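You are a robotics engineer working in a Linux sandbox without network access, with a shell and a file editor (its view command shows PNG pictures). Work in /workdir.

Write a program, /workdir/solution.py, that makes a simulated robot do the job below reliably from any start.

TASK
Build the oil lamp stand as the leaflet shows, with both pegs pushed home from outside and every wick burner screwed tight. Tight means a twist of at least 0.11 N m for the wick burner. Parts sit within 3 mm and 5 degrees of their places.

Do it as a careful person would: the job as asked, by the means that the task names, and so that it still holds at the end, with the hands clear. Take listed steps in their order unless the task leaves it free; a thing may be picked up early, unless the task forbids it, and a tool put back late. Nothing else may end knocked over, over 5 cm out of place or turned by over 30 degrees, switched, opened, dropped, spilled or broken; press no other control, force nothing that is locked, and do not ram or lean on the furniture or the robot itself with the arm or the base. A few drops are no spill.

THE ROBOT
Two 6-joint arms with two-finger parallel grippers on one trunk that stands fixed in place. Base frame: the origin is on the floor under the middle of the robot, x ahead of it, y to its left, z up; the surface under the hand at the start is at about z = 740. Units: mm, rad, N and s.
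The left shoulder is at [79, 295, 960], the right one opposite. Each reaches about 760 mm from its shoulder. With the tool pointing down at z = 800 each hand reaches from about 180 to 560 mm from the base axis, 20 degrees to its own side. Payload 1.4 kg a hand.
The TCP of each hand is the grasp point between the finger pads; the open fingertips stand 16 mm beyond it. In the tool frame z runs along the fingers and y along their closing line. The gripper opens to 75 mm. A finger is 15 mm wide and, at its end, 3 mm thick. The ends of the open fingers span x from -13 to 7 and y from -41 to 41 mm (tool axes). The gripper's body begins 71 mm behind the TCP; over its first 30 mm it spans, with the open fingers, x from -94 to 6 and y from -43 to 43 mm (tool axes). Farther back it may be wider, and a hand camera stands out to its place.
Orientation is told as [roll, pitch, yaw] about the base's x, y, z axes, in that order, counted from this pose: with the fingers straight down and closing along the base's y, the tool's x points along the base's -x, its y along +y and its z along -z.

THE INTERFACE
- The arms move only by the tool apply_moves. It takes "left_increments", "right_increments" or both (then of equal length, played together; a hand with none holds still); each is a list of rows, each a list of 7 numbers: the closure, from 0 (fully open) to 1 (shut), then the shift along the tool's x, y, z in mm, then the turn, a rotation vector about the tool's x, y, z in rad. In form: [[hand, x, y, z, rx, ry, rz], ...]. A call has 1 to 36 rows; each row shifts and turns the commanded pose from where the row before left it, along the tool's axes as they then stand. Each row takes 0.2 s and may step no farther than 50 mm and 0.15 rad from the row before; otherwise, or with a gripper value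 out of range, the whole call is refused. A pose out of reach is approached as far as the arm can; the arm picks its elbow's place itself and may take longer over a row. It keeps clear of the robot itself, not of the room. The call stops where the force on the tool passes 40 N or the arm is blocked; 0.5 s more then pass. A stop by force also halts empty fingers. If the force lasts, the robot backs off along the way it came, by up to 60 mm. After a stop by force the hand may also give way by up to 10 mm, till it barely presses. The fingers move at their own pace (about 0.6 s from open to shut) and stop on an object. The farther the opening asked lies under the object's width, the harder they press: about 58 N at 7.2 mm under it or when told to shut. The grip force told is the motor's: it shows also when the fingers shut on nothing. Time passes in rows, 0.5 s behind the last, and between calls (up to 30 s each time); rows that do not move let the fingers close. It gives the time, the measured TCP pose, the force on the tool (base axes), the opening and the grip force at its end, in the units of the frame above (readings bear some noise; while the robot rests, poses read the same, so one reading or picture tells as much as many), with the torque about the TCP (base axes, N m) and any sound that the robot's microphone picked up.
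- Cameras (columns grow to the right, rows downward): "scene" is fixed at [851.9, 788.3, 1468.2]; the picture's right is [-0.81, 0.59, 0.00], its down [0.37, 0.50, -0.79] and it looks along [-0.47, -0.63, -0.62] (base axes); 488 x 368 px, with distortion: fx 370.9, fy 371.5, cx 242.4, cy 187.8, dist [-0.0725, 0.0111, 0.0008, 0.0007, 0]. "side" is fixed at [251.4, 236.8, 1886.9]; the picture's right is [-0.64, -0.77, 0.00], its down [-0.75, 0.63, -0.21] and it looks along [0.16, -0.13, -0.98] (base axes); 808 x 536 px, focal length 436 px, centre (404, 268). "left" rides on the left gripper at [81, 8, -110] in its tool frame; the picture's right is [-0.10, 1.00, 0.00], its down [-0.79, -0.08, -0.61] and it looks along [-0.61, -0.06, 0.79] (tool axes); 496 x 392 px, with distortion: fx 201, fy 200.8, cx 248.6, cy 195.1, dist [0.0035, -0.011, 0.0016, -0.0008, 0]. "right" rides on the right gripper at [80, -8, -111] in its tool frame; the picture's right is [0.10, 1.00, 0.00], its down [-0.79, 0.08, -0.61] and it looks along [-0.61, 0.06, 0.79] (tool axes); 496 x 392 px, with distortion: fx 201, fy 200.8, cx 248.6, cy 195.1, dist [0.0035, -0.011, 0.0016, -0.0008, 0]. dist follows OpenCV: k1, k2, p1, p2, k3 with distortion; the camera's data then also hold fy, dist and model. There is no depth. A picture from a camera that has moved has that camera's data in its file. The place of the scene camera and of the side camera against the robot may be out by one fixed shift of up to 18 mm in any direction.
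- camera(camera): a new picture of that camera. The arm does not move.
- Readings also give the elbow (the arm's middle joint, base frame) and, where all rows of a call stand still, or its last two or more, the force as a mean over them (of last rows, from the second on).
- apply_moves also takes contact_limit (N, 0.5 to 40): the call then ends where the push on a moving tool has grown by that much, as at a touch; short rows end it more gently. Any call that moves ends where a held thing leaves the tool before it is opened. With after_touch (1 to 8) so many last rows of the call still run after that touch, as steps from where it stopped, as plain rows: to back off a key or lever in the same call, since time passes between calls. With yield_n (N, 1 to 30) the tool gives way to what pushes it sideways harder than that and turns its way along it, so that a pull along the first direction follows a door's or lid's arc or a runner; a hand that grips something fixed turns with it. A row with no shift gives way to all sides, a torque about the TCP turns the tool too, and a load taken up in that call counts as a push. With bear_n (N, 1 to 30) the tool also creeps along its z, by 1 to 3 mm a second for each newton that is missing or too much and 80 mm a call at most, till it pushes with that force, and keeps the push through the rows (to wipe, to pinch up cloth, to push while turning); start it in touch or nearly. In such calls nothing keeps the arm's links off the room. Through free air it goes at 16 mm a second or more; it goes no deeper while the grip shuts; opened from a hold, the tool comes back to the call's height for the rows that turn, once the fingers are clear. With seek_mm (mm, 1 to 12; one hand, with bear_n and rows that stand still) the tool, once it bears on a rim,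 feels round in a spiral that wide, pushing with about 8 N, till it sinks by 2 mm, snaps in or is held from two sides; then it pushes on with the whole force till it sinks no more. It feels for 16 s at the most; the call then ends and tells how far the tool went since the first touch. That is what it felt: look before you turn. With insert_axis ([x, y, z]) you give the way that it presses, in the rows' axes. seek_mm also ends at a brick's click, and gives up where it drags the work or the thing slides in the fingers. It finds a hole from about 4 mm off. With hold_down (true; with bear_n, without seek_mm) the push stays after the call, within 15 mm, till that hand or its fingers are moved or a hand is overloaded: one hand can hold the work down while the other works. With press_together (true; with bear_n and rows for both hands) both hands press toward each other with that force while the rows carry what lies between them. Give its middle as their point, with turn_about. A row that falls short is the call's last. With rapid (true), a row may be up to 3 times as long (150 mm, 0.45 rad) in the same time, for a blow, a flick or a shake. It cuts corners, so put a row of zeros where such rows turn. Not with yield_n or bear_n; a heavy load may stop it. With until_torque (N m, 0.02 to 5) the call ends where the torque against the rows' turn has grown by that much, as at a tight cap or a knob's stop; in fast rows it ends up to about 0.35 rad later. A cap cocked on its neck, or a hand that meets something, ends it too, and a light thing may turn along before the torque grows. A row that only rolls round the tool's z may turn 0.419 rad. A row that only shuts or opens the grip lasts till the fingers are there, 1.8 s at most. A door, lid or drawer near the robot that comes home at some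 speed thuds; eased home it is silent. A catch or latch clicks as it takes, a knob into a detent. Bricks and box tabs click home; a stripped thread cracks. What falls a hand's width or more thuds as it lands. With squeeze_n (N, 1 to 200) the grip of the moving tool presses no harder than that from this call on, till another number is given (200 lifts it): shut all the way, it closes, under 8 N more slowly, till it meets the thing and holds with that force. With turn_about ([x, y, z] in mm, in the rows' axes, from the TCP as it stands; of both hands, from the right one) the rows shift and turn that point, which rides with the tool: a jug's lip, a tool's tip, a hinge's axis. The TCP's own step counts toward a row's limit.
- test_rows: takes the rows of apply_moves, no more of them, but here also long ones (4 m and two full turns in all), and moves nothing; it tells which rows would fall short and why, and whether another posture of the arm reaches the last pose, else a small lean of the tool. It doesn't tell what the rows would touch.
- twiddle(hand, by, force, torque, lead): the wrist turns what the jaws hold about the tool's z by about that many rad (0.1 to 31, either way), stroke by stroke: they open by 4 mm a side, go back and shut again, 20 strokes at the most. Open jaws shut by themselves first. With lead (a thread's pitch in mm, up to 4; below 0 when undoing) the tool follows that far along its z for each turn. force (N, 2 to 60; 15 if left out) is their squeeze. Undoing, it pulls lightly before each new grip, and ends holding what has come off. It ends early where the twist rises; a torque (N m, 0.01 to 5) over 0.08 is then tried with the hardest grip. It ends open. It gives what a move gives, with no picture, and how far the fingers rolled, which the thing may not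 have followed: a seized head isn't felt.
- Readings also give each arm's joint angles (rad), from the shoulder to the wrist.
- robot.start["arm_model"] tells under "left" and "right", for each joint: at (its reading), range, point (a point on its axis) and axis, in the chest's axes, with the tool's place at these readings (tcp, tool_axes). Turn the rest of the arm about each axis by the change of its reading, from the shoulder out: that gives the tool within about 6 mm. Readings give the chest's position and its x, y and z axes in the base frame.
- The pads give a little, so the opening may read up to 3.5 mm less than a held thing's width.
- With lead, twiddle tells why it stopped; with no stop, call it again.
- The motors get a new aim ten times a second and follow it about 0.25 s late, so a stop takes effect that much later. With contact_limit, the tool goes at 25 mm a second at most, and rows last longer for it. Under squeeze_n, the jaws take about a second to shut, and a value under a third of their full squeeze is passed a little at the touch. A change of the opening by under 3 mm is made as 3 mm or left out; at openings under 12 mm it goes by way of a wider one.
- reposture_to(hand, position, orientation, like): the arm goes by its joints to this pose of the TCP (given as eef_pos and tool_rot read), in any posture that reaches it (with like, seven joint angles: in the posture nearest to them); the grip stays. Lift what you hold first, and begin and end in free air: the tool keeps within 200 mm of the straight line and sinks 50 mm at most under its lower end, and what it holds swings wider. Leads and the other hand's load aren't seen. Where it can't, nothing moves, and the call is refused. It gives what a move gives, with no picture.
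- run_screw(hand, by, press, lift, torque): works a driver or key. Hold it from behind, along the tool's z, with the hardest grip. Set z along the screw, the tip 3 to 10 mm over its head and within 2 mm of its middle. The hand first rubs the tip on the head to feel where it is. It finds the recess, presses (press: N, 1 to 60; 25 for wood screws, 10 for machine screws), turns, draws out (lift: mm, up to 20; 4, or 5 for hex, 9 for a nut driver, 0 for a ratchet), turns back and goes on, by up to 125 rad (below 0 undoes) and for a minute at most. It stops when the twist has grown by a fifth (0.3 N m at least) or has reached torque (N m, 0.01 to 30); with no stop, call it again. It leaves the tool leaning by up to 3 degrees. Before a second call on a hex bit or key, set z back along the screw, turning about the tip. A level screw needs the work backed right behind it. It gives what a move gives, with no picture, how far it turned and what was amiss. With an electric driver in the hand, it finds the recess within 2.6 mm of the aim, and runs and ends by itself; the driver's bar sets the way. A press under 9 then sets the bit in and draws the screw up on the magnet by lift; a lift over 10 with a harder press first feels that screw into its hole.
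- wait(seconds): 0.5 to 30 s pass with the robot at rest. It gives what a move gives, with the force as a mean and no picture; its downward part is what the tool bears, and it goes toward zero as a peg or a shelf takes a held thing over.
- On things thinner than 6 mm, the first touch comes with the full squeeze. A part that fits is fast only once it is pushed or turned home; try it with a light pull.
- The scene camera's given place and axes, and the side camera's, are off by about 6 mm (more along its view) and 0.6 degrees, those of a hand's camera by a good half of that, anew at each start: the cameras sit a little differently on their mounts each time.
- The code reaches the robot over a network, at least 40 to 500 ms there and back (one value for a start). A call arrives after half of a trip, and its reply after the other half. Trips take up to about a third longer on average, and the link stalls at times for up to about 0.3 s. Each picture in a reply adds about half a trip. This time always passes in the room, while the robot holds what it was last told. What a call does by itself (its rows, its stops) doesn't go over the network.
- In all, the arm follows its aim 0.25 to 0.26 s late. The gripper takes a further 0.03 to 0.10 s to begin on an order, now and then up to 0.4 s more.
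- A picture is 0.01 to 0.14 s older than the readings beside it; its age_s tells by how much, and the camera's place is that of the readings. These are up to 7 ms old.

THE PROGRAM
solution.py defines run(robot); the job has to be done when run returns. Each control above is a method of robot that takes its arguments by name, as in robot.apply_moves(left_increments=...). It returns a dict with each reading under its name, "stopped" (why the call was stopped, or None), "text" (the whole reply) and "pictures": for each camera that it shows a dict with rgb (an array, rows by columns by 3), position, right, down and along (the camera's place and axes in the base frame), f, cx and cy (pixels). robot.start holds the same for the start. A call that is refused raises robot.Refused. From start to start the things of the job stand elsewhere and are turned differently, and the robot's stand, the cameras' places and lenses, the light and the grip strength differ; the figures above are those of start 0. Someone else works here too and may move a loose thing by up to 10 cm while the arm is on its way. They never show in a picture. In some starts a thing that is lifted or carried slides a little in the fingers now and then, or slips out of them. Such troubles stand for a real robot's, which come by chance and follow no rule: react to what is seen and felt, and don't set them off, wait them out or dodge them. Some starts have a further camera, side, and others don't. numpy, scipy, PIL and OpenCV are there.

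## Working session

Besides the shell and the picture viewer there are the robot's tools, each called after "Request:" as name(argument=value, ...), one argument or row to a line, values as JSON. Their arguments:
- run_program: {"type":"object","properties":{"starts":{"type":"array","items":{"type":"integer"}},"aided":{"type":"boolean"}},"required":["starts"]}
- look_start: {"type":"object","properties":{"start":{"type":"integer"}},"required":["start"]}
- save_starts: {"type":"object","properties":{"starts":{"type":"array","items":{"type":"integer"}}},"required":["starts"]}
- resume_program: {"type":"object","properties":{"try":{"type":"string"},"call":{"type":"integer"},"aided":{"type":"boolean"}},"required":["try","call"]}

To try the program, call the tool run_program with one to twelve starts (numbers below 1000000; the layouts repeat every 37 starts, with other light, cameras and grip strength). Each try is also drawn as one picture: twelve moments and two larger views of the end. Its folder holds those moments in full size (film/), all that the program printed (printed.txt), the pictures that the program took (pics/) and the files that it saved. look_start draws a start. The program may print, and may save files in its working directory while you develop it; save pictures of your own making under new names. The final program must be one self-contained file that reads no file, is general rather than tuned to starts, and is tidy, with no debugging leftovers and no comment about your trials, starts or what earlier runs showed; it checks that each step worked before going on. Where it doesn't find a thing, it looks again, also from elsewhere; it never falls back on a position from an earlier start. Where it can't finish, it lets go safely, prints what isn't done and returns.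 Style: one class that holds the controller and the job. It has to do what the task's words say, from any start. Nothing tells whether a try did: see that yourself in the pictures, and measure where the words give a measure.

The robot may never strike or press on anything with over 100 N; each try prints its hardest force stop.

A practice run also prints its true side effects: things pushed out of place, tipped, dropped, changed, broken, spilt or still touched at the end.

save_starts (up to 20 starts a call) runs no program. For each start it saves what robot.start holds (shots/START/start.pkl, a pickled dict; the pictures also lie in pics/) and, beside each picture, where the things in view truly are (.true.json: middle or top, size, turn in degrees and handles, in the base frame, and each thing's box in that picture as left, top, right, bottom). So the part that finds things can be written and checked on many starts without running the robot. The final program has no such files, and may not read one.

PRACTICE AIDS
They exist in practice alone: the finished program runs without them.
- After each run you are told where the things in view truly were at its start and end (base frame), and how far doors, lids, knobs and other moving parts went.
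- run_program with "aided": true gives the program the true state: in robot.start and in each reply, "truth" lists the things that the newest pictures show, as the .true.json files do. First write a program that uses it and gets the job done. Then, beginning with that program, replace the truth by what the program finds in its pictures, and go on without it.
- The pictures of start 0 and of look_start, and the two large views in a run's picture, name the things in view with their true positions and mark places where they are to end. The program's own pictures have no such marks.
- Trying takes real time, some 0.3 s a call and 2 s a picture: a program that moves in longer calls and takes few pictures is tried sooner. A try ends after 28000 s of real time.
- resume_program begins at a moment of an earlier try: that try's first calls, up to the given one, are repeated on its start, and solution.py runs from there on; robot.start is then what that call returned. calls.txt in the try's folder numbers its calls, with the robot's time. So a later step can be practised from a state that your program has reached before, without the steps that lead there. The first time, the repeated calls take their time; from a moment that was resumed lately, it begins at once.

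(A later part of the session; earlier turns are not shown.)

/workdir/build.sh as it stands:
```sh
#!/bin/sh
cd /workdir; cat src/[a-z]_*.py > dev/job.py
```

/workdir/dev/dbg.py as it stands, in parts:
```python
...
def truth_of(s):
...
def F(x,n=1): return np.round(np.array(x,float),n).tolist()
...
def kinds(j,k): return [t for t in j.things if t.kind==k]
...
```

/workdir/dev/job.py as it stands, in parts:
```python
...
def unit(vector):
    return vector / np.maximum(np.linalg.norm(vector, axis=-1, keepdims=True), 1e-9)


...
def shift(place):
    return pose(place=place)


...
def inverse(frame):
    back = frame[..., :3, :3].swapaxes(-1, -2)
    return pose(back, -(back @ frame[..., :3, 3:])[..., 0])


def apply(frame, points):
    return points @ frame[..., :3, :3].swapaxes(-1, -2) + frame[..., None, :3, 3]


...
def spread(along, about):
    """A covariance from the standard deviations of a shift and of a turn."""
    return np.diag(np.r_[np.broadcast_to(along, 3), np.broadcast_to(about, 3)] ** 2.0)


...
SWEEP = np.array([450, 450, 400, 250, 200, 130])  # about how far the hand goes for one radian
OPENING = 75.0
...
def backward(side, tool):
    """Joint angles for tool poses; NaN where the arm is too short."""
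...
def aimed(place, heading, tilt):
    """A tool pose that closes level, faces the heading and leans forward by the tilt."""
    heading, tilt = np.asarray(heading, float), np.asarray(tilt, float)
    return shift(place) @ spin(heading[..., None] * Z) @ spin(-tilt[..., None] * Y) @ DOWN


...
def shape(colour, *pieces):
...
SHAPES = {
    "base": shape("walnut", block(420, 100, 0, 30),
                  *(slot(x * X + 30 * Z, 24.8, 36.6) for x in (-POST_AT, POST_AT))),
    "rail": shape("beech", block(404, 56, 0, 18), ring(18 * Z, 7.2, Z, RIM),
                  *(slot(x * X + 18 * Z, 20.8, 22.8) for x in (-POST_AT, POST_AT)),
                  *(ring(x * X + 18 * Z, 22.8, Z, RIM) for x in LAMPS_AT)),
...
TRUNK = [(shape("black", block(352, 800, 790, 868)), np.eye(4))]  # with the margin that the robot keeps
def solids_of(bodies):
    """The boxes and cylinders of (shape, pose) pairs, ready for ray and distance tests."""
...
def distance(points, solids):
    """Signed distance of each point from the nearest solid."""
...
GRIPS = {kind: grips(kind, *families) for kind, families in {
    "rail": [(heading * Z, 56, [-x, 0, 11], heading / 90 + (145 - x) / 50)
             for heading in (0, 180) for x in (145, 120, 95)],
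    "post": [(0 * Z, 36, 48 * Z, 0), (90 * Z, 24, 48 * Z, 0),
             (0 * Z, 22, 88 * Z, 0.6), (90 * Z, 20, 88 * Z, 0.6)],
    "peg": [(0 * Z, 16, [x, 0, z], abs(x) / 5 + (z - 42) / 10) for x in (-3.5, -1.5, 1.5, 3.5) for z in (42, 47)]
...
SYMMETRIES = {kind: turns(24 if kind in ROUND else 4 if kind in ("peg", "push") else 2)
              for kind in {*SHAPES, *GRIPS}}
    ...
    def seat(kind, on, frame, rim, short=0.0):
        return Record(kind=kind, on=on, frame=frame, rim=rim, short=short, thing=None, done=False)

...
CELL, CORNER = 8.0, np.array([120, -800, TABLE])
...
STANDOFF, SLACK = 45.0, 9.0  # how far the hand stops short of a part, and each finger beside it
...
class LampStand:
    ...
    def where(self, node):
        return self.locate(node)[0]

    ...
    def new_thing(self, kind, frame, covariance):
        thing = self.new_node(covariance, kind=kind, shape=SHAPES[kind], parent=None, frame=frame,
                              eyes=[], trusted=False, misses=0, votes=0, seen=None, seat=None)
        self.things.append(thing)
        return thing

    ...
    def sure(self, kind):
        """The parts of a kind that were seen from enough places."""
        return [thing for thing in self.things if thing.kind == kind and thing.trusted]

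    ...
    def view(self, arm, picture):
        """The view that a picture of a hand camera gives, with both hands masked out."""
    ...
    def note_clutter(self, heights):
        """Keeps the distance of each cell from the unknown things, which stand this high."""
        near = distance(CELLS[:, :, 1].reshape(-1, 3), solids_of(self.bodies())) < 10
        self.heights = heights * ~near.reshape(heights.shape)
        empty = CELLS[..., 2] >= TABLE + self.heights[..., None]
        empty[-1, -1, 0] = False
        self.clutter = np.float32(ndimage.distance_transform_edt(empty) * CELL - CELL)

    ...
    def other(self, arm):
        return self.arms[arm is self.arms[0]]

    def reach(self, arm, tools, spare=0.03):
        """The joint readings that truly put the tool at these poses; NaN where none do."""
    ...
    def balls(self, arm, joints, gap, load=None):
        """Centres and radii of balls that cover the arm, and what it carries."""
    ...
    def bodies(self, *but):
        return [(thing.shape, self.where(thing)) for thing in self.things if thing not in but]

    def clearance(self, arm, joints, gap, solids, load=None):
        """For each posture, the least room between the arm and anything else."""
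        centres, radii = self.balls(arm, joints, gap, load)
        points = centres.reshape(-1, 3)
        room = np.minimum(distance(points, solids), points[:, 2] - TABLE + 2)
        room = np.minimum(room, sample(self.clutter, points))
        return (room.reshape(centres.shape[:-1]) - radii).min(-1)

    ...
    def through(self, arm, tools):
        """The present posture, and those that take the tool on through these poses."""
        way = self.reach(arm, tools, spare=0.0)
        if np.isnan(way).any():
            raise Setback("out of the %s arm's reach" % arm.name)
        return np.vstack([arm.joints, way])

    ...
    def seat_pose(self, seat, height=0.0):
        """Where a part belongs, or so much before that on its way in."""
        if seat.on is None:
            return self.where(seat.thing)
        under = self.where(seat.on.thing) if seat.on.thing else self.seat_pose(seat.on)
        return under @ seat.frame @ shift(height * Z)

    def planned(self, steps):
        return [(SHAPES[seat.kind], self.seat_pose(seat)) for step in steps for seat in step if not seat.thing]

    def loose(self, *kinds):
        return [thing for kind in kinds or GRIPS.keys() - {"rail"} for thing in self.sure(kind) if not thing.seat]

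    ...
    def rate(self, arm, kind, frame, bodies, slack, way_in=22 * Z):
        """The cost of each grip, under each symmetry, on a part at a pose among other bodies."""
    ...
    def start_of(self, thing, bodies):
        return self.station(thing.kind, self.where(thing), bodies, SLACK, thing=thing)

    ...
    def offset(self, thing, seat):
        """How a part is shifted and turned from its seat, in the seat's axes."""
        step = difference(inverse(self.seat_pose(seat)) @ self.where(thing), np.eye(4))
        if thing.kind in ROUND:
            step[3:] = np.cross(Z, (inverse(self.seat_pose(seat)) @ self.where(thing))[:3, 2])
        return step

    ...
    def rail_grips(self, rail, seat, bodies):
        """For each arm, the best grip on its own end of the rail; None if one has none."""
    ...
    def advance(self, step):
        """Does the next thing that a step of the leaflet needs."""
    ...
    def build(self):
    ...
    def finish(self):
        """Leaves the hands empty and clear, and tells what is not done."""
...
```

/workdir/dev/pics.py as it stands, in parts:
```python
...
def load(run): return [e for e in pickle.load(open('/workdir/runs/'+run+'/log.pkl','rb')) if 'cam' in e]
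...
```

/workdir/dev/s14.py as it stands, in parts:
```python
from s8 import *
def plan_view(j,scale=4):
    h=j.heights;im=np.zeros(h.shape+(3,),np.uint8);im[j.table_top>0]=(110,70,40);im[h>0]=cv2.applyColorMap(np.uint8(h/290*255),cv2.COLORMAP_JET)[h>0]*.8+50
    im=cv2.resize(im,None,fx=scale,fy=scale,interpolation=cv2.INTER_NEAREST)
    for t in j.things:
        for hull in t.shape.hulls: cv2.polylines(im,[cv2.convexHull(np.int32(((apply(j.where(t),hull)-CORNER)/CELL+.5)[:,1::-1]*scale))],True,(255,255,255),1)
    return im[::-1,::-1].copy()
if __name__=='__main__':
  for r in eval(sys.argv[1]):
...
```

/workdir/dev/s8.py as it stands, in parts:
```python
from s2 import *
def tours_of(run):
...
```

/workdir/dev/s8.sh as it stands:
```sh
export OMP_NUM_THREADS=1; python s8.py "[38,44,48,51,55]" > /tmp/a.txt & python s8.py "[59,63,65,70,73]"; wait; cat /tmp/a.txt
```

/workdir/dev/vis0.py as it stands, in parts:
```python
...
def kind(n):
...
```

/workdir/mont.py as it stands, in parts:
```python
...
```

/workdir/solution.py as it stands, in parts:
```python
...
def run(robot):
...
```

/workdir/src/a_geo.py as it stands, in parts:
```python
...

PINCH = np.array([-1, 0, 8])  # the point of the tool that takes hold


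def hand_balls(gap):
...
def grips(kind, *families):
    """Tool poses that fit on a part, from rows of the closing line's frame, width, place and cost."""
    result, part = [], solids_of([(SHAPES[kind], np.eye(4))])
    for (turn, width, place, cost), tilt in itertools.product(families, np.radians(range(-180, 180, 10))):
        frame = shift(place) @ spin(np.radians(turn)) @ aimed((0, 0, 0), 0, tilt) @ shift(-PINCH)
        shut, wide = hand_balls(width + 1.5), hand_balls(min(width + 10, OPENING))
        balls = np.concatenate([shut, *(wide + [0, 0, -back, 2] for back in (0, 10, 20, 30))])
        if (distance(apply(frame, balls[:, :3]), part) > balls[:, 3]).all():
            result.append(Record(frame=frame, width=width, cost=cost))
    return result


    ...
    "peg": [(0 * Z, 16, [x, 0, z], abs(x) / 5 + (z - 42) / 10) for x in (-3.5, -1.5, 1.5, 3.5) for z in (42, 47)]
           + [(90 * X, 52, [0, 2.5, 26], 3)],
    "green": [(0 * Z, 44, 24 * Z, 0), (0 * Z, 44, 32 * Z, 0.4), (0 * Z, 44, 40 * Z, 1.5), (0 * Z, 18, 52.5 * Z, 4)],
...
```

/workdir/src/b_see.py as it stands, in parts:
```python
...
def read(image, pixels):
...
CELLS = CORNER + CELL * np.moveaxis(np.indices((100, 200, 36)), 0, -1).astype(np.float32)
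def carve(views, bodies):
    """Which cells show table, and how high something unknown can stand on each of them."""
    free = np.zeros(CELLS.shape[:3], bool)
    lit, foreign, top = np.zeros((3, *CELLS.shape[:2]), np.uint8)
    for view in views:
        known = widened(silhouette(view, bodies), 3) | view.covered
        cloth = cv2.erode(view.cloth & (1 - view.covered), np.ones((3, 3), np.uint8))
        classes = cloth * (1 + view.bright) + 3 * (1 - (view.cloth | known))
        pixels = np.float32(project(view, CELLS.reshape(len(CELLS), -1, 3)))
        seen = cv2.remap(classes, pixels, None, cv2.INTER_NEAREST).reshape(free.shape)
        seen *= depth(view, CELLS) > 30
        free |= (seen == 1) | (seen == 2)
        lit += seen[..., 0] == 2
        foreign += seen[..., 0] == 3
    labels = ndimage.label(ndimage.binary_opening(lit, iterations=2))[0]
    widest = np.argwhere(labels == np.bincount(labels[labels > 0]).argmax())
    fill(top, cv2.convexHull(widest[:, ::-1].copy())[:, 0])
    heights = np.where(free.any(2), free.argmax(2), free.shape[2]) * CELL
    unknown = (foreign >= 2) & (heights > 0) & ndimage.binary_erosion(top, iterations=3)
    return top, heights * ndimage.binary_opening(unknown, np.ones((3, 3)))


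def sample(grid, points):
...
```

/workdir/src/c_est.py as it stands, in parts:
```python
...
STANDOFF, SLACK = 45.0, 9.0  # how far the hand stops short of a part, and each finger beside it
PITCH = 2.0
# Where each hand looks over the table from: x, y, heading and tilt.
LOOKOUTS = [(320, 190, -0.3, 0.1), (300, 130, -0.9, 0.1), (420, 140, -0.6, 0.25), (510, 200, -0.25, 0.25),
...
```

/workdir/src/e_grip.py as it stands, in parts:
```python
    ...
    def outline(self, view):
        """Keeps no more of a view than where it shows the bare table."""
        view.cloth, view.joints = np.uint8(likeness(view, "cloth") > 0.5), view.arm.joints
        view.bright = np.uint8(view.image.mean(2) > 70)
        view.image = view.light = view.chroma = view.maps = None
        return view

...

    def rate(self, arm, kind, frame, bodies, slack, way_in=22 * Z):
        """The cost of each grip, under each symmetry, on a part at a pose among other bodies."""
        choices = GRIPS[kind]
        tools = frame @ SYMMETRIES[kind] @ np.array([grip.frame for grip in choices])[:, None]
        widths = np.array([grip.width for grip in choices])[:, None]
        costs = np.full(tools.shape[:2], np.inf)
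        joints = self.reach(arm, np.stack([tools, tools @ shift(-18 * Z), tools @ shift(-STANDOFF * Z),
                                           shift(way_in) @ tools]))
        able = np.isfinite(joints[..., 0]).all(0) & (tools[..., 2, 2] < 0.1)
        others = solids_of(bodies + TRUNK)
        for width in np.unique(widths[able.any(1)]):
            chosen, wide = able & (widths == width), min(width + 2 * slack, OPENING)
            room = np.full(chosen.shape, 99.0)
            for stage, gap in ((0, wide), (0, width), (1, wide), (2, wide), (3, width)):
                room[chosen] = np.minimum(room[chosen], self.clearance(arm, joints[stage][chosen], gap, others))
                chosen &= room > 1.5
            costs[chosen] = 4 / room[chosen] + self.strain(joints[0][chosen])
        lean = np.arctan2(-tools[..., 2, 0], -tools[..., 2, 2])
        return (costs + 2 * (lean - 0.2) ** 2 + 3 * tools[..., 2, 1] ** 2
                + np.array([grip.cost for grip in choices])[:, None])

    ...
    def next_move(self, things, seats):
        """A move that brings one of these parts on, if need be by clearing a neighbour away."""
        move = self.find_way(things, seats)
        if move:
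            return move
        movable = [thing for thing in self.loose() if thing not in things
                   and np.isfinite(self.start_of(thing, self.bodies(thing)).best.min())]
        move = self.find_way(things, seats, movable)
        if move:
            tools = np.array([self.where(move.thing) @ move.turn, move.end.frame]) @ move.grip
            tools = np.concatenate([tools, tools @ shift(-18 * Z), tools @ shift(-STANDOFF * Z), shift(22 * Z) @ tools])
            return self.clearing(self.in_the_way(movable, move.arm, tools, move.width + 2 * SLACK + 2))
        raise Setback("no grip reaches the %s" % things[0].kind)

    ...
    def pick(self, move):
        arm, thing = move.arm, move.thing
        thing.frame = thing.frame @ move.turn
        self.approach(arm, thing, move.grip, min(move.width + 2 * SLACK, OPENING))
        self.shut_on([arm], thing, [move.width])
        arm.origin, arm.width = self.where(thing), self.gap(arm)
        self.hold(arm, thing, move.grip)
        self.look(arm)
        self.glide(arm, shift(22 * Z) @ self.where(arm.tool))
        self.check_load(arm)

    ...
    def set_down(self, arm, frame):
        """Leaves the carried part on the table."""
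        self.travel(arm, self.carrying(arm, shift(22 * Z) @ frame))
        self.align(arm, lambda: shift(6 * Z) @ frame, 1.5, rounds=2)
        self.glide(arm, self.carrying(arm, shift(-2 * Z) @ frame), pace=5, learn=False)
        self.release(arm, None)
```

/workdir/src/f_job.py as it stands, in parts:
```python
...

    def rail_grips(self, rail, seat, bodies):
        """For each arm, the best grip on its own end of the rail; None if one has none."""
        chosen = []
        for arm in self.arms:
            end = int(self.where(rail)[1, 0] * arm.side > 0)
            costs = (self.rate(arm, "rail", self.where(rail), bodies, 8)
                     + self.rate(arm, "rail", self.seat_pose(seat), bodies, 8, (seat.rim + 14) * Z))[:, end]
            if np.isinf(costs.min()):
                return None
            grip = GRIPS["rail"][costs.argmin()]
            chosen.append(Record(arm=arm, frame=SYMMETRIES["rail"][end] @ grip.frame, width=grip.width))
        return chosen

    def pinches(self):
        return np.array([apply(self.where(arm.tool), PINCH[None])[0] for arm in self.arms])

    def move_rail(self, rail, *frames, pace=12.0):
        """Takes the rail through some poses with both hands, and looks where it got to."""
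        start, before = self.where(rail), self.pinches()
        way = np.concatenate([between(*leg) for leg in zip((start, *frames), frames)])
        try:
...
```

```bash
cd /workdir; python - <<'E'
p='src/b_see.py';s=open(p).read()
s=s.replace('''    labels = ndimage.label(ndimage.binary_opening(lit, iterations=2))[0]
    widest = np.argwhere(labels == np.bincount(labels[labels > 0]).argmax())
''','''    labels = ndimage.label(ndimage.binary_opening(free[..., 0], iterations=2))[0]
    widest = np.argwhere((labels == np.bincount(labels[labels > 0]).argmax())
                         & ndimage.binary_opening(lit, iterations=2))
''')
open(p,'w').write(s)
p='src/e_grip.py';s=open(p).read()
s=s.replace('''        view.bright = np.uint8(view.image.mean(2) > 70)
''','''        grey = view.image.mean(2)
        view.bright = np.uint8(grey > 0.7 * np.median(np.append(grey[view.cloth > 0], 80)))
''')
open(p,'w').write(s)
E
./build.sh; cd dev; python s14.py "[38,44,48,51,55]" > /tmp/a.txt & python s14.py "[59,63,65,70,73]" >/dev/null; wait; python -c "
from dbg import *
for r in [38,44,48,51,55,59,63,65,70,73]:
  t,h,_=pickle.load(open(f'/workdir/v/map{r}.pkl','rb'));L,n=ndimage.label(h>0);print(r,CELLS[:,100,0,0][t[:,100]>0][0],[(F(CELLS[:,:,0][L==i][:,:2].mean(0),0),int((L==i).sum()),h[L==i].max()) for i in range(1,n+1)])
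" | sed 's/np.float64//g; s/\.0//g'
```

```text
38 128 [([486, -340], 61, (56)), ([723, 12], 1488, (288)), ([803, 584], 181, (288))]
44 240 [([587, -289], 54, (56)), ([815, 45], 1018, (288)), ([869, 626], 67, (288))]
48 128 [([485, -289], 49, (72)), ([740, -28], 1476, (288)), ([803, 644], 140, (288))]
51 144 [([489, -241], 51, (56)), ([687, 124], 1547, (288)), ([592, -112], 9, (32)), ([800, 677], 147, (288))]
55 240 [([586, -188], 58, (48)), ([814, 170], 1050, (288)), ([856, 712], 23, (288))]
59 136 [([487, -337], 59, (56)), ([740, 39], 1409, (288)), ([801, 587], 174, (288))]
63 280 [([638, -289], 59, (48)), ([826, 35], 873, (288))]
65 144 [([482, -290], 52, (56)), ([736, 158], 1452, (288)), ([802, 635], 178, (288))]
70 240 [([586, -339], 55, (56)), ([807, 65], 1128, (288)), ([870, 577], 59, (288))]
73 280 [([643, -445], 74, (56)), ([828, -10], 843, (288))]
```

```bash
cd /workdir
cd dev; cat > dry.py <<'E'
from dbg import *
import os,traceback
class Refused(Exception): pass
class Dry(LampStand):
    def init(s,L):
        s.reading=dict(s.reading);s.out=[];s.worst=[];s.L=L;s.gaps={a.name:75. for a in s.arms};s.npic=0;s.nmove=0
        for a in s.arms: a.lead=a.lead*0
    def survey(s): pass
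    def gap(s,a): return s.gaps[a.name]
    def relax(s,a): a.aim=a.joints
    def look(s,a,picture=None):
        s.npic+=1
        for t in s.things: t.seen=Record(good=True,share=1,count=50,colour=1,support=1)
    def hunt(s): return []
    def with_lead(s,a,path): return np.array(path)
    def send(s,aims,**o):
        s.nmove+=1
        for a,p in aims: a.aim=a.joints=np.array(p[-1])
        return True
    def follow(s,ways,pace,learn=True):
        s.nmove+=1;who=[f.name for f in traceback.extract_stack()[:-1] if f.filename.endswith('job.py') and f.name not in('build','advance','carry_out')]
        for a,w in ways:
            P=np.concatenate([np.linspace(p,q,int(np.linalg.norm((p-q)*SWEEP)/6)+2) for p,q in zip(w,w[1:])])
            skip=[a.load]+[t for t in s.things if t is getattr(s,'gripped',None) or ('push_pegs' in who and t.kind=='peg')]
            o=s.other(a);c,r=s.balls(o,o.joints,s.gap(o));C,R=s.balls(a,P[::3] if len(ways)==1 else P[:1],s.gap(a))
            arms=(np.linalg.norm(C[:,R>10][:,:,None]-c[r>10],axis=-1)-R[R>10][:,None]-r[r>10]).min()
            room=s.clearance(a,P,s.gap(a),solids_of(s.bodies(*skip)+TRUNK)).min()
            if room<0.5 or arms<10: s.worst.append(f'{">".join(who)}:{getattr(s,"now","")} {room:.1f}/{arms:.0f}')
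        for a,w in ways: a.aim=a.joints=np.array(w[-1])
    def fingers(s,arms,gap,**o):
        for a in arms: s.gaps[a.name]=gap if gap else 30.;s.reading[a.name+'_finger_force']=0
        if gap: s.gripped=None
    def travel(s,a,tool,gap=None,alone=True):
        super().travel(a,tool,gap,alone)
        if gap is not None: s.gaps[a.name]=gap
    def shut_on(s,arms,t,widths):
        s.gripped=t
        for a,w in zip(arms,widths): s.gaps[a.name]=w
    def press(s,p): pass
    def sink(s,a,seat,h): super().sink(a,seat,max(h,seat.short))
    def glide(s,a,tool,pace=12.,learn=True):
        if a.load and sys._getframe(1).f_code.co_name=='set_down': tool=shift(2*Z)@tool
        super().glide(a,tool,pace,learn)
    def move_rail(s,rail,*fr,pace=12.):
        if pace==8 and (inverse(s.seat_pose(s.steps[2][0]))@fr[0])[2,3]<0: fr=[shift(3*Z)@fr[0]]
        super().move_rail(rail,*fr,pace=pace)
    def stroke(s,a,tools,force,point):
        s.gripped=[t for t in s.things if t.kind=='burner' and np.linalg.norm(s.where(t)[:3,3]-point)<1][0]
        s.follow([(a,s.through(a,tools))],10);return .25
    def note_stroke(s,*v): s.strokes+=1
    def screw(s,seat):
        s.strokes=0;s.now='screw';super().screw(seat);s.out.append(f's{s.strokes}')
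    def push_pegs(s,seats):
        s.now='push'
        for q in seats: q.thing.frame=q.frame@shift(12*Z)
        p=s.press
        def press(x):
            for a,f,_ in x:
                q=max(seats,key=lambda q:s.seat_pose(q)[1,3]*a.side);h=s.offset(q.thing,q)[2];q.thing.frame=q.frame;s.glide(a,shift(unit(f)*h)@s.where(a.tool))
        s.press=press
        try: super().push_pegs(seats)
        finally: del s.press
    def carry_out(s,m):
        s.now=m.thing.kind;g=(s.where(m.thing)@m.turn@m.grip)
        s.out.append(f'{m.thing.kind[:2]}{m.arm.name[0].upper()}{"" if m.end.seat else "*"}');super().carry_out(m)
    def fit_rail(s,*a): s.now='rail';super().fit_rail(*a)
def make(r):
    j=Dry(Record(start=pickle.load(open(f'/workdir/shots/{r%37}/start.pkl','rb')),Refused=Refused));j.init(r)
    p=f'/workdir/v/lay{r%37}.pkl'
    if os.path.exists(p): j.table_top,h,T=pickle.load(open(p,'rb'))
    else:
        T=truth_of(r);B=T[0][1];G=CELLS[:,:,0];h=288.*((G[...,0]>B[0,3]+225)&(abs(G[...,1]-B[1,3]+20)<210))
        j.table_top=ndimage.distance_transform_edt(np.pad((G[...,0]>{394:140}.get(0,B[0,3]-290))&(abs(G[...,1])<600),1))[1:-1,1:-1]*CELL
        if r%37==22: T=[(k,f) if k!='finial' else [q for q in pickle.load(open('/workdir/v/map59.pkl','rb'))[2] if q[0]=='finial'][0] for k,f in T]
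        S=solids_of([(SHAPES[k],f) for k,f in T]);P=np.array([[x,y,750.] for x in range(300,460,20) for y in(-420,-380,420,380)]);T.append(('burner',shift(P[distance(P,S).argmax()]-10*Z)))
    for k,f in T: j.new_thing(k,f,spread(.1,.001)).trusted=True
    j.note_clutter(h)
    for a in j.arms: a.joints=a.aim=j.reach(a,aimed([300,390*a.side,972],.1*a.side,.1))
    return j
if __name__=='__main__':
  import io,collections
  for r in eval(sys.argv[1]):
    j=make(r);t0=time.time();b=io.StringIO()
    try:
        with contextlib.redirect_stdout(b): j.build();j.finish()
    except Exception: traceback.print_exc()
    c=collections.Counter(b.getvalue().strip().split('\n'));W={}
    for w in j.worst: k,v=w.rsplit(' ',1);W[k]=min(W.get(k,v),v,key=lambda v:float(v.split('/')[0]))
    print(r,f'{time.time()-t0:.0f}s p{j.npic} m{j.nmove}',' '.join(j.out),'|',[(k[:70],n) for k,n in c.items() if 'built' not in k] or 'ok',W or '',flush=True)
E
for r in 38 44 48 51 55 59 63 65 70 73; do cp ../v/map$r.pkl ../v/lay$((r%37)).pkl; done; timeout 550 python dry.py "[27]"
```

```text
27 26s p147 m201 poL poR peR peL* peL yeR grR yeL grL buR s10 buL s10 | [('Setback: the burner is not found', 8), ('Not done: burner, burner, chimney, chimney, chimney, chimney, finial', 1)] {'fit_rail>approach>travel:rail': '3.5/-22', 'fit_rail>approach>glide:rail': '8.0/-22', 'fit_rail>approach>settle>glide:rail': '4.2/-1', 'fit_rail>move_rail:rail': '4.2/9'}
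```

```bash
cd /workdir/dev; python - <<'E'
s=open('dry.py').read()
s=s.replace("S=solids_of([(SHAPES[k],f) for k,f in T]);P=np.array([[x,y,750.] for x in range(300,460,20) for y in(-420,-380,420,380)]);T.append(('burner',shift(P[distance(P,S).argmax()]-10*Z)))",
"""while sum(k=='burner' for k,f in T)<4:
            S=solids_of([(SHAPES[k],f) for k,f in T]);P=np.array([[x,y,750.] for x in range(300,460,20) for y in(-420,-380,-340,340,420,380)]);T.append(('burner',shift(P[distance(P,S).argmax()]-10*Z)))""")
open('dry.py','w').write(s)
E
cat > x.py <<'E'
from dry import *
for r in range(37):
    j=make(r);j.advance(j.steps[0])
    for seat,t in zip(j.steps[1],kinds(j,'post')): t.frame=j.seat_pose(seat);seat.thing=t;t.seat=seat
    rail=kinds(j,'rail')[0];seat=j.steps[2][0]
    if j.where(rail)[:3, 0] @ j.seat_pose(seat)[:3, 0] < 0: rail.frame = rail.frame @ SYMMETRIES["rail"][1]
    H=j.rail_grips(rail,seat,j.bodies(rail));s=''
    if not H: s='!';H=j.rail_grips(rail,seat,j.bodies(rail,*j.loose()))
    if not H: print(r,'none');continue
    for T in (j.where(rail),j.seat_pose(seat)):
        B=[j.balls(h.arm,j.reach(h.arm,T@h.frame),70) for h in H];d=np.linalg.norm(B[0][0][:,None]-B[1][0],axis=-1)-B[0][1][:,None]-B[1][1];i=np.unravel_index(d.argmin(),d.shape)
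        s+=f' {d.min():.0f}(r{B[0][1][i[0]]:.0f},{B[1][1][i[1]]:.0f})'
    print(r,F(j.where(rail)[:2,3],0),F(j.seat_pose(seat)[:2,3],0),[(h.width,int(apply(h.frame,PINCH[None])[0,0]),F((j.where(rail)@h.frame)[:3,2]),F((j.where(rail)@h.frame)[1,0])) for h in H],s)
E
python x.py | sed 's/\.0\([],]\)/\1/g'
```

```text
0 [395, 32] [497, 5] [(56, -145, [0, -0.2, -1], 1.0), (56, 145, [0, 0.2, -1], -1.0)]  108(r48,48) 120(r48,48)
1 [302, 81] [404, 47] [(56, 145, [0, 0, -1], 1.0), (56, -145, [0, 0, -1], -1.0)]  27(r48,48) 40(r48,48)
2 [327, 12] [456, -8] [(56, -145, [0, -0, -1], 1.0), (56, 145, [-0, 0, -1], -1.0)]  25(r48,48) 45(r48,48)
3 [341, 40] [477, -48] [(56, 145, [-0, -0.2, -1], 1.0), (56, -145, [0, 0, -1], -1.0)]  66(r48,48) 84(r48,48)
4 [407, 64] [510, -29] [(56, -145, [0, -0.2, -1], 1.0), (56, 145, [-0, 0.2, -1], -1.0)]  111(r48,48) 121(r48,48)
5 [287, -46] [399, -67] [(56, -145, [0, -0.2, -1], 1.0), (56, 145, [-0, 0, -1], -1.0)]  53(r48,48) 74(r48,48)
6 [343, 33] [466, -29] [(56, -145, [0, -0.2, -1], 1.0), (56, 145, [-0, 0, -1], -1.0)]  64(r48,48) 82(r48,48)
7 [372, 116] [496, 32] [(56, 145, [0, 0, -1], 1.0), (56, -145, [0, 0.2, -1], -1.0)]  76(r48,48) 85(r48,48)
8 [291, 120] [396, 112] [(56, -145, [0, -0, -1], 1.0), (56, 145, [0, 0.2, -1], -1.0)]  65(r48,48) 78(r48,48)
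9 [342, 71] [456, 70] [(56, -145, [0, -0, -1], 1.0), (56, 145, [-0, 0.2, -1], -1.0)]  66(r48,48) 82(r48,48)
10 [335, 128] [436, 176] [(56, -145, [0, -0, -1], 1.0), (56, 145, [0, 0.3, -0.9], -0.9)]  108(r48,48) 124(r48,48)
11 [296, -11] [395, 87] [(56, 145, [-0, -0, -1], 1.0), (56, -145, [0, 0.2, -1], -1.0)]  54(r48,48) 76(r48,48)
12 [298, 131] [419, 59] [(56, -145, [0, -0, -1], 1.0), (56, 145, [-0, 0.2, -1], -1.0)]  66(r48,48) 77(r48,48)
13 [337, 41] [460, -79] [(56, -145, [-0, -0.2, -1], 1.0), (56, 145, [0, 0, -1], -1.0)]  66(r48,48) 83(r48,48)
14 [272, 101] [402, 107] [(56, 145, [-0, -0, -1], 1.0), (56, -145, [-0, 0.2, -1], -1.0)]  57(r48,48) 78(r48,48)
15 [334, 25] [456, 20] [(56, -145, [-0, -0, -1], 1.0), (56, 145, [0, 0.2, -1], -1.0)]  62(r48,48) 81(r48,48)
16 [293, 59] [397, 29] [(56, -145, [0, -0, -1], 1.0), (56, 145, [-0, 0.2, -1], -1.0)]  55(r48,48) 73(r48,48)
17 [288, 157] [413, 127] [(56, -145, [0, -0, -1], 1.0), (56, 145, [-0, 0.2, -1], -1.0)]  72(r48,48) 81(r48,48)
18 [398, 153] [508, 170] [(56, 145, [-0, -0, -1], 1.0), (56, -145, [-0, 0.5, -0.9], -0.9)] ! 153(r48,48) 155(r16,0)
19 [326, -44] [446, -57] [(56, -145, [0, -0.2, -1], 1.0), (56, 145, [-0, 0, -1], -1.0)]  62(r48,48) 80(r48,48)
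20 [350, 73] [454, 113] [(56, -145, [0, -0, -1], 1.0), (56, 145, [-0, 0.2, -1], -1.0)]  67(r48,48) 84(r48,48)
21 [333, 105] [466, 100] [(56, 145, [-0, -0, -1], 1.0), (56, -145, [0, 0.2, -1], -1.0)]  69(r48,48) 84(r48,48)
22 [302, 55] [408, 20] [(56, 145, [0, 0, -1], 1.0), (56, -145, [-0, 0.2, -1], -1.0)]  57(r48,48) 74(r48,48)
23 [368, 81] [496, 68] [(56, -145, [0, -0, -1], 1.0), (56, 145, [-0, 0.2, -1], -1.0)]  71(r48,48) 86(r48,48)
24 [286, 86] [481, -2] [(56, -145, [-0, -0, -1], 1.0), (56, 145, [0, 0.2, -1], -1.0)]  58(r48,48) 84(r48,48)
25 [336, -72] [466, -38] [(56, -145, [0, -0.2, -1], 1.0), (56, 145, [-0, 0, -1], -1.0)]  65(r48,48) 82(r48,48)
26 [445, 76] [567, 4] [(56, 145, [-0, -0.3, -0.9], 0.9), (36, -86, [0.4, -0, -0.9], 0.0)]  107(r16,48) 115(r48,48)
27 [300, -20] [401, -47] [(56, -145, [-0, -0.2, -1], 1.0), (56, 145, [-0, -0.3, -0.9], -0.9)]  9(r48,48) 20(r48,48)
28 [302, 73] [412, 59] [(56, 145, [-0, 0, -1], 1.0), (56, -145, [-0, 0, -1], -1.0)]  23(r48,48) 41(r48,48)
29 [371, 2] [506, 70] [(56, -145, [0, -0, -1], 1.0), (56, 145, [0, 0.2, -1], -1.0)]  69(r48,48) 87(r48,48)
30 [336, 25] [447, 84] [(56, -145, [-0, -0, -1], 1.0), (56, 145, [0, 0.2, -1], -1.0)]  62(r48,48) 82(r48,48)
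31 [382, 82] [540, 67] [(56, -145, [0, -0.2, -1], 1.0), (56, 145, [-0, 0.5, -0.9], -0.9)]  171(r16,16) 171(r16,16)
32 [285, 71] [420, 68] [(56, -145, [0, -0, -1], 1.0), (56, 145, [0, 0.2, -1], -1.0)]  55(r48,48) 78(r48,48)
33 [381, -61] [517, 11] [(56, 145, [0, -0.2, -1], 1.0), (56, -145, [-0, 0.2, -1], -1.0)]  108(r48,48) 122(r48,48)
34 [381, -42] [502, -10] [(56, -145, [-0, -0.2, -1], 1.0), (56, 145, [0, 0.2, -1], -1.0)]  106(r48,48) 120(r48,48)
35 [304, -53] [404, -7] [(56, -145, [-0, -0, -1], 1.0), (56, 145, [0, 0, -1], -1.0)]  22(r48,48) 38(r48,48)
36 [448, -24] [546, -65] [(56, 145, [0, -0.2, -1], -1.0), (56, -145, [0, 0.2, -1], -1.0)]  119(r27,16) 119(r27,16)
```

```bash
cd /workdir; python - <<'E'
p='src/f_job.py';s=open(p).read()
old=s[s.index("    def rail_grips("):s.index("    def pinches(")]
new='''    def rail_grips(self, rail, seat, bodies):
        """For each arm, a grip on its own end of the rail; None if there is no such pair."""
        options, pairs = [[], []], []
        for arm, holds in zip(self.arms, options):
            end = int(self.where(rail)[1, 0] * arm.side > 0)
            costs = (self.rate(arm, "rail", self.where(rail), bodies, 8)
                     + self.rate(arm, "rail", self.seat_pose(seat), bodies, 8, (seat.rim + 14) * Z))[:, end]
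            for index in np.argsort(costs)[:min(np.isfinite(costs).sum(), 12)]:
                frame = SYMMETRIES["rail"][end] @ GRIPS["rail"][index].frame
                tools = self.where(rail) @ frame @ shift([[0, 0, 0], [0, 0, -STANDOFF]])
                centres, radii = self.balls(arm, self.reach(arm, tools), OPENING)
                holds.append(Record(arm=arm, frame=frame, width=GRIPS["rail"][index].width, cost=costs[index],
                                    centres=np.concatenate(centres), radii=np.tile(radii, 2)))
        for one, two in itertools.product(*options):
            room = (np.linalg.norm(one.centres[:, None] - two.centres, axis=2) - one.radii[:, None] - two.radii).min()
            if room > 25:
                pairs.append((one.cost + two.cost + 60 / room, one, two))
        return min(pairs, key=lambda pair: pair[0])[1:] if pairs else None

'''
open(p,'w').write(s.replace(old,new))
E
./build.sh; cd dev; cat > dry.sh <<'E'
export OMP_NUM_THREADS=1; python dry.py "$1" > /tmp/a.txt 2>&1 & python dry.py "$2" > /tmp/b.txt 2>&1; wait; cat /tmp/a.txt /tmp/b.txt
E
sh dry.sh "range(0,8)" "range(8,16)"
```

```text
0 57s p0 m4  | [('Setback: no grip reaches the chimney', 8), ('Not done: post, post, rail, peg, peg, green, yellow, yellow, green, bu', 1)] 
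1 64s p240 m328 poL poR peL* peL fiL* peR grL grR yeR yeL buL s10 buR s10 buL s10 buR s10 chR chL chL chR fiL | ok 
2 39s p224 m312 poL poR peR peL grL grR yeR yeL buL s10 buR s10 buL s10 buL s10 chR chL chR chL fiR | ok 
3 33s p225 m314 poL poR peL peR yeR grL grR yeL buL s10 buR s10 buL s10 buL s10 chR chL chL chR fiR | ok 
4 33s p225 m310 poR poL peL peR grR grL yeR yeL buR s10 buR s10 buL s10 buL s11 chL chL chL chR fiR | ok {'pick>approach>travel:finial': '0.4/475'}
5 65s p0 m4  | [('Setback: no grip reaches the peg', 8), ('Not done: post, post, rail, peg, peg, green, yellow, yellow, green, bu', 1)] 
6 36s p224 m309 poR poL peR peL grL grR yeL yeL buR s10 buL s10 buL s10 buL s10 chR chL chL chR fiR | ok 
7 60s p0 m4  | [('Setback: no grip reaches the yellow', 8), ('Not done: post, post, rail, peg, peg, green, yellow, yellow, green, bu', 1)] 
8 58s p0 m4  | [('Setback: no grip reaches the peg', 8), ('Not done: post, post, rail, peg, peg, green, yellow, yellow, green, bu', 1)] 
9 33s p224 m306 poR poL peR peL yeL grR yeR grL buL s10 buR s10 buR s10 buL s10 chL chL chR chR fiL | ok 
10 38s p223 m303 poL poL peL peL grL grL yeL yeR buR s10 buR s10 buL s10 buL s10 chL chL chR chR fiL | ok 
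11 68s p0 m4  | [('Setback: no grip reaches the peg', 8), ('Not done: post, post, rail, peg, peg, green, yellow, yellow, green, bu', 1)] 
12 67s p0 m4  | [('Setback: no grip reaches the peg', 8), ('Not done: post, post, rail, peg, peg, green, yellow, yellow, green, bu', 1)] 
13 34s p225 m310 poL poR peL peR yeR yeL grL grR buR s10 buR s10 buL s10 buL s10 chR chR chL chL fiR | ok 
14 57s p241 m327 poR poL peL* peL peL* peL yeL grL yeR grR buL s10 buL s10 buR s10 buR s10 chL chR chR chL fiR | ok 
15 34s p224 m309 poR poL peR peL grR yeL yeR grL buL s10 buR s10 buR s10 buL s10 chL chR chL chR fiR | ok 
```

```bash
cd /workdir/dev; cat > x.py <<'E'
from dry import *
for r in range(37):
    j=make(r);j.advance(j.steps[0]);s=''
    for t in j.loose():
        idx=[i for i,st in enumerate(j.steps) if any(q.kind==t.kind for q in st)][0]
        c=[j.start_of(t,b).best.min() for b in(j.bodies(t),j.bodies(*j.loose()),j.bodies(*j.loose(),*j.sure('rail')),j.bodies(*j.loose(),*j.sure('rail'))+j.planned(j.steps[:idx+1]))]
        if max(c)>8:
            w=j.where(t);p=apply(w,t.shape.solids[-1:,:3])[0];s+=f' {t.kind}{F(p[:2],0)}'+(f'dir{np.degrees(np.arctan2(w[1,2],w[0,2])):.0f}' if t.kind=='peg' else '')+str(F(c,0))
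    if s: print(r,'*' if os.path.exists(f'/workdir/v/lay{r}.pkl') else '',s.replace('.0',''))
E
python x.py
```

```text
0   chimney[762, -261][inf, inf, inf, inf]
1 *  peg[224, -153]dir-88[inf, 2, 2, 2]
5   peg[210, -112]dir-90[inf, inf, inf, inf]
7 *  yellow[664, 17][inf, inf, inf, inf]
8   burner[177, 363][inf, 3, 3, 3] peg[172, 213]dir85[inf, inf, inf, inf] peg[194, -30]dir-51[inf, 4, 4, 4]
11 *  burner[172, -56][inf, inf, inf, inf] peg[212, -91]dir-92[inf, inf, inf, inf]
12   peg[205, -61]dir-106[inf, inf, inf, inf]
16   peg[206, 8]dir-83[inf, inf, inf, inf]
17   peg[185, 36]dir-92[inf, inf, inf, inf]
22 *  peg[190, -81]dir-95[inf, inf, inf, inf]
24   peg[180, 130]dir114[inf, inf, 7, 7]
26 *  yellow[712, -33][inf, inf, inf, inf] post[709, -99][inf, 4, 4, 4]
28 *  peg[178, -53]dir-90[inf, inf, inf, inf]
31   finial[669, 51][1, 1, 1, inf] post[673, -93][1, 1, 1, inf]
32   peg[202, -35]dir-92[inf, inf, inf, inf]
33 *  post[655, 247][1, 1, 1, inf]
35   peg[182, -12]dir-96[inf, inf, inf, inf] post[625, -192][inf, inf, inf, inf]
36 *  yellow[766, -355][inf, inf, inf, inf] green[672, -66][2, 2, 2, inf]
```

```bash
cd /workdir/dev; cat > y.py <<'E'
from dry import *
def why(j,t,bodies,top=3):
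    G=GRIPS[t.kind];tools=j.where(t)@SYMMETRIES[t.kind]@np.array([g.frame for g in G])[:,None];R=[]
    for a in j.arms:
        Q=j.reach(a,np.stack([tools,tools@shift(-18*Z),tools@shift(-STANDOFF*Z),shift(22*Z)@tools]));ok=np.isfinite(Q[...,0])
        print(' ',a.name,'reach by stage',ok.sum((1,2)),'all',ok.all(0).sum())
        for i,k in np.argwhere(ok.all(0)&(tools[...,2,2]<.1)):
            w=G[i].width;best=(99,)
            for st,gap in((0,min(w+18,75)),(0,w),(1,min(w+18,75)),(2,min(w+18,75)),(3,w)):
                c,r=j.balls(a,Q[st,i,k],gap)
                for n,d in(('trunk',distance(c,solids_of(TRUNK))),('things',distance(c,solids_of(bodies))),('table',c[:,2]-TABLE+2),('clutter',sample(j.clutter,c))):
                    m=(d-r).argmin();best=min(best,(round(float((d-r)[m]),1),n,st,int(r[m]),F(c[m],0)))
            R.append((best,a.name[0],w,F(tools[i,k,:3,2],2),F(tools[i,k,:3,0],1),F(Q[0,i,k],2)))
    for x in sorted(R,reverse=True)[:top]: print('   ',str(x).replace('.0,',',').replace('.0]',']'))
if __name__=='__main__':
  for r,k,p in eval(sys.argv[1]):
    j=make(r);j.advance(j.steps[0]);t=min(kinds(j,k),key=lambda t:np.linalg.norm(j.where(t)[:2,3]-p));print(r,k,p);why(j,t,j.bodies(*j.loose(),*j.sure('rail')),2)
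E
python y.py "[(22,'peg',(190,-81)),(11,'peg',(212,-91)),(28,'peg',(178,-53)),(8,'peg',(172,213)),(11,'burner',(172,-56)),(0,'chimney',(762,-261)),(7,'yellow',(664,17)),(26,'yellow',(712,-33)),(36,'yellow',(766,-355))]"
```

```text
22 peg (190, -81)
  left reach by stage [120 112 111 116] all 111
  right reach by stage [190 187 231 184] all 150
    ((-25.5, 'trunk', 0, 16, [167, -17, 820]), 'r', 16, [-0.05, -0.64, -0.77], [-0.1, -0.8, 0.6], [1.2, 1.07, 1.5, 1.26, 1.76, -0.23])
    ((-25.5, 'trunk', 0, 16, [167, -17, 818]), 'r', 16, [-0.05, -0.64, -0.77], [-0.1, -0.8, 0.6], [1.2, 1.07, 1.5, 1.25, 1.76, -0.23])
11 peg (212, -91)
  left reach by stage [112 112 112 112] all 112
  right reach by stage [191 236 276 191] all 166
    ((-7.3, 'trunk', 0, 16, [185, -28, 820]), 'r', 16, [-0.02, -0.64, -0.77], [-0, -0.8, 0.6], [1.15, 1.05, 1.52, 1.23, 1.82, -0.3])
    ((-7.3, 'trunk', 0, 16, [185, -28, 818]), 'r', 16, [-0.02, -0.64, -0.77], [-0, -0.8, 0.6], [1.15, 1.06, 1.52, 1.22, 1.82, -0.3])
28 peg (178, -53)
  left reach by stage [116 116 116 116] all 116
  right reach by stage [173 161 178 165] all 146
    ((-35.7, 'trunk', 0, 0, [134, -75, 832]), 'l', 52, [-0.34, -0, -0.94], [0.9, 0, -0.3], [1.19, 0.67, 1.86, 0.75, 1.25, -1.98])
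    ((-37.3, 'trunk', 3, 0, [137, -9, 827]), 'r', 52, [-0.17, 0, -0.98], [1, 0, -0.2], [1.18, 0.44, 2.27, 0.49, 1.41, -1.97])
8 peg (172, 213)
  left reach by stage [549 511 470 545] all 462
  right reach by stage [153 128 110 152] all 107
    ((0, 'trunk', 3, 0, [175, 172, 790]), 'l', 52, [-0.5, 0.04, -0.87], [-0.9, 0.1, 0.5], [0.44, 0.67, 2.24, 0.73, 1.39, 0.31])
    ((-2.1, 'table', 0, 0, [177, 226, 736]), 'l', 52, [-0.5, 0.04, -0.87], [-0.9, 0.1, 0.5], [0.45, 0.67, 2.25, 0.71, 1.39, 0.32])
11 burner (172, -56)
  left reach by stage [380 372 364 376] all 354
  right reach by stage [432 412 410 425] all 390
    ((-0.1, 'trunk', 3, 0, [176, -34, 794]), 'r', 30, [-0.64, -0.08, -0.77], [-0.8, -0.1, 0.6], [0.8, 0.97, 1.68, 1.07, 1.16, 0.55])
    ((-0.1, 'trunk', 3, 0, [176, -34, 794]), 'l', 30, [-0.64, -0.08, -0.77], [-0.8, -0.1, 0.6], [0.92, 1.09, 1.38, 1.07, 0.98, 0.92])
0 chimney (762, -261)
  left reach by stage [0 0 0 0] all 0
  right reach by stage [ 90 109 112  97] all 78
    ((-2.9, 'clutter', 0, 0, [760, -229, 801]), 'r', 38, [0.81, 0.31, -0.5], [-0.5, -0.2, -0.9], [-0.01, 1.31, 0.77, 0.04, 1.24, -0.2])
    ((-2.9, 'clutter', 0, 0, [760, -229, 792]), 'r', 38, [0.81, 0.31, -0.5], [-0.5, -0.2, -0.9], [-0.01, 1.33, 0.77, 0.02, 1.24, -0.2])
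7 yellow (664, 17)
  left reach by stage [142 157 154 146] all 128
  right reach by stage [137 142 135 138] all 115
    ((-0.2, 'table', 0, 27, [582, 167, 765]), 'l', 44, [0.42, -0.76, -0.5], [-0.2, 0.4, -0.9], [0.3, 1.28, 0.88, 0.08, 0.93, -0.45])
    ((-1.7, 'things', 0, 27, [546, 141, 795]), 'l', 44, [0.53, -0.55, -0.64], [-0.4, 0.5, -0.8], [0.37, 1.26, 0.81, 0.24, 1.24, -0.29])
26 yellow (712, -33)
  left reach by stage [ 53  79 102  59] all 53
  right reach by stage [ 94 119 129 102] all 85
    ((-32.3, 'things', 0, 27, [574, -136, 765]), 'r', 44, [0.69, 0.52, -0.5], [-0.4, -0.3, -0.9], [0.33, 1.33, 0.79, -0.02, 1.3, -0.16])
    ((-32.3, 'things', 0, 27, [553, -97, 765]), 'r', 44, [0.8, 0.32, -0.5], [-0.5, -0.2, -0.9], [0.39, 1.3, 0.87, -0.08, 1.58, 0])
36 yellow (766, -355)
  left reach by stage [0 0 0 0] all 0
  right reach by stage [ 95 112 122 101] all 86
    ((-0.3, 'table', 0, 27, [595, -350, 765]), 'r', 44, [0.87, -0.02, -0.5], [-0.5, 0, -0.9], [-0.09, 1.33, 0.81, -0.05, 1.52, -0.03])
    ((-1.4, 'things', 2, 27, [565, -295, 787]), 'r', 44, [0.83, -0.25, -0.5], [-0.5, 0.1, -0.9], [-0.03, 1.35, 0.75, -0.01, 1.79, 0.13])
```

```bash
cd /workdir/dev; cat > x.py <<'E'
from dry import *
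j=make(22);t=min(kinds(j,'peg'),key=lambda t:j.where(t)[0,3]);print(F(j.where(t),2));G=[g for g in GRIPS['peg'] if g.width==52];print(len(G))
a=j.arms[1]
for tilt in(-10,-20,-30,-40,-50):
    for a in j.arms:
        T=aimed([190,-85,750.5],-.08,np.radians(tilt))@shift(-PINCH);q=backward(a.side,T);c,r=j.balls(a,q,70);d=distance(c,solids_of(TRUNK))-r
        print(tilt,a.name,F(q,2),F(d.min()),r[d.argmin()],F(c[d.argmin()]),F((c[:,2]-r).min()))
E
python x.py
```

```text
[[0.0, 1.0, -0.08, 193.62], [0.0, -0.08, -1.0, -40.53], [-1.0, -0.0, -0.0, 747.99], [0.0, 0.0, 0.0, 1.0]]
36
-10 left [1.09, 0.93, 1.43, 0.88, 1.42, 1.01] 10.0 0.0 [185.9, -132.5, 788.7] 742.3
-10 right [0.8, 0.51, 2.23, 0.51, 1.44, 0.87] 9.9 0.0 [185.9, -133.0, 789.2] 742.7
-20 left [1.04, 1.05, 1.26, 1.04, 1.29, 0.93] 16.7 0.0 [192.6, -133.2, 788.1] 741.2
-20 right [0.73, 0.63, 2.11, 0.65, 1.32, 0.78] 16.8 0.0 [192.7, -133.4, 788.6] 741.6
-30 left [1.0, 1.2, 1.05, 1.23, 1.16, 0.85] 22.2 0.0 [194.5, -129.4, 777.7] 740.3
-30 right [0.68, 0.77, 1.97, 0.8, 1.22, 0.69] 22.1 0.0 [194.6, -129.5, 778.1] 740.7
-40 left [0.97, 1.39, 0.77, 1.47, 1.05, 0.75] 27.2 0.0 [199.2, -129.8, 775.8] 739.7
-40 right [0.64, 0.92, 1.82, 0.97, 1.13, 0.59] 27.2 0.0 [199.4, -129.8, 776.1] 740.0
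-50 left [0.94, nan, nan, nan, 0.95, 0.64] nan 0.0 [nan, nan, nan] nan
-50 right [0.61, 1.08, 1.66, 1.15, 1.06, 0.49] 30.8 0.0 [197.0, -126.6, 767.5] 731.1
```

```bash
cd /workdir; python - <<'E'
p='src/a_geo.py';s=open(p).read()
s=s.replace("itertools.product(families, np.radians(range(-180, 180, 10))):","itertools.product(families, TILTS):")
s=s.replace('''PINCH = np.array([-1, 0, 8])  # the point of the tool that takes hold
''','''PINCH = np.array([-1, 0, 8])  # the point of the tool that takes hold
TILTS = np.radians([*range(-180, 180, 10), 45, 53, 56, 65])  # finer where the arm is stretched far
''')
s=s.replace("+ [(90 * X, 52, [0, 2.5, 26], 3)],","+ [(turn * X, 52, [0, 2.5, 26], 3) for turn in (90, -90)],")
open(p,'w').write(s)
p='src/e_grip.py';s=open(p).read()
s=s.replace("way_in=22 * Z","way_in=LIFT").replace("shift(22 * Z) @ tools","shift(LIFT) @ tools").replace("shift(22 * Z) @ self.where(arm.tool)","shift(LIFT) @ self.where(arm.tool)").replace("shift(22 * Z) @ frame","shift(LIFT) @ frame")
open(p,'w').write(s)
p='src/c_est.py';s=open(p).read()
s=s.replace("PITCH = 2.0\n","LIFT = 15 * Z\nPITCH = 2.0\n")
open(p,'w').write(s)
E
grep -n "22 \* Z" src/*.py; ./build.sh; cd dev; sed -i 's/shift(22\*Z)/shift(LIFT)/' y.py; cat > feas.py <<'E'
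from dry import *
for r in range(37):
    j=make(r);j.advance(j.steps[0]);s=''
    for t in j.loose():
        idx=[i for i,st in enumerate(j.steps) if any(q.kind==t.kind for q in st)][0]
        c=[j.start_of(t,b).best.min() for b in(j.bodies(t),j.bodies(*j.loose()),j.bodies(*j.loose(),*j.sure('rail')),j.bodies(*j.loose(),*j.sure('rail'))+j.planned(j.steps[:idx+1]))]
        if max(c)>7:
            w=j.where(t);p=apply(w,t.shape.solids[-1:,:3])[0];s+=f' {t.kind}{F(p[:2],0)}'+(f'dir{np.degrees(np.arctan2(w[1,2],w[0,2])):.0f}' if t.kind=='peg' else '')+str(F(c,0))
    if s: print(r,'*' if os.path.exists(f'/workdir/v/lay{r}.pkl') else '',s.replace('.0',''))
E
python feas.py
```

```text
Still running in the background as job /tmp/bash_jobs.1000/a1942beb1230 (pid 6568).
```

```bash
cat /tmp/bash_jobs.1000/a1942beb1230/stdout /tmp/bash_jobs.1000/a1942beb1230/stderr; ps aux --sort=-%cpu | head -5 | cut -c1-200
```

```text
USER       PID %CPU %MEM    VSZ   RSS TTY      STAT START   TIME COMMAND
root      4128  0.2  0.0      0     0 ?        I    Dec30   0:21 [kdamond.0]
root         1  0.1  0.3  66216 13816 ?        S<Ll Dec30   1:29 /process_api --firecracker-init --addr 0.0.0.0:2024 --max-ws-buffer-size 32768 --block-local-connections --log-vsock-port 5002 --contro
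```

```bash
kill -- -$(cat /tmp/bash_jobs.1000/a1942beb1230/pid); cd /workdir/dev; export OMP_NUM_THREADS=1; cat > x.py <<'E'
from dry import *
import cProfile,pstats
t0=time.time();j=make(0);j.advance(j.steps[0]);print(time.time()-t0,{k:len(v) for k,v in GRIPS.items()})
for t in j.loose():
    t0=time.time();j.start_of(t,j.bodies(t));print(t.kind,round(time.time()-t0,2),end=' ')
cProfile.run('[j.start_of(t,j.bodies(t)) for t in j.loose()]','/tmp/p');pstats.Stats('/tmp/p').sort_stats('tottime').print_stats(6)
E
timeout 200 python x.py | cut -c1-400 | grep -v '^$'
```

```text
0.12239742279052734 {'rail': 152, 'post': 130, 'peg': 400, 'green': 128, 'burner': 80, 'chimney': 120, 'finial': 908, 'yellow': 128, 'push': 13}
chimney 0.37 chimney 0.45 chimney 0.52 chimney 0.37 finial 0.21 green 0.41 green 0.47 peg 0.18 peg 0.18 burner 0.23 burner 0.22 burner 0.21 burner 0.23 yellow 0.45 yellow 0.51 post 0.06 post 0.06 Thu Dec 31 00:21:55 2026    /tmp/p
         306857 function calls (306534 primitive calls) in 5.392 seconds
   Ordered by: internal time
   List reduced from 134 to 6 due to restriction <6>
   ncalls  tottime  percall  cumtime  percall filename:lineno(function)
      781    1.599    0.002    3.392    0.004 /workdir/dev/job.py:127(links)
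      815    0.982    0.001    1.680    0.002 /workdir/dev/job.py:45(spin)
      215    0.741    0.003    0.748    0.003 /workdir/dev/job.py:329(distance)
     2007    0.251    0.000    0.251    0.000 {method 'reduce' of 'numpy.ufunc' objects}
      283    0.236    0.001    2.137    0.008 /workdir/dev/job.py:140(jacobian)
     1177    0.226    0.000    0.227    0.000 /workdir/dev/job.py:61(apply)
```

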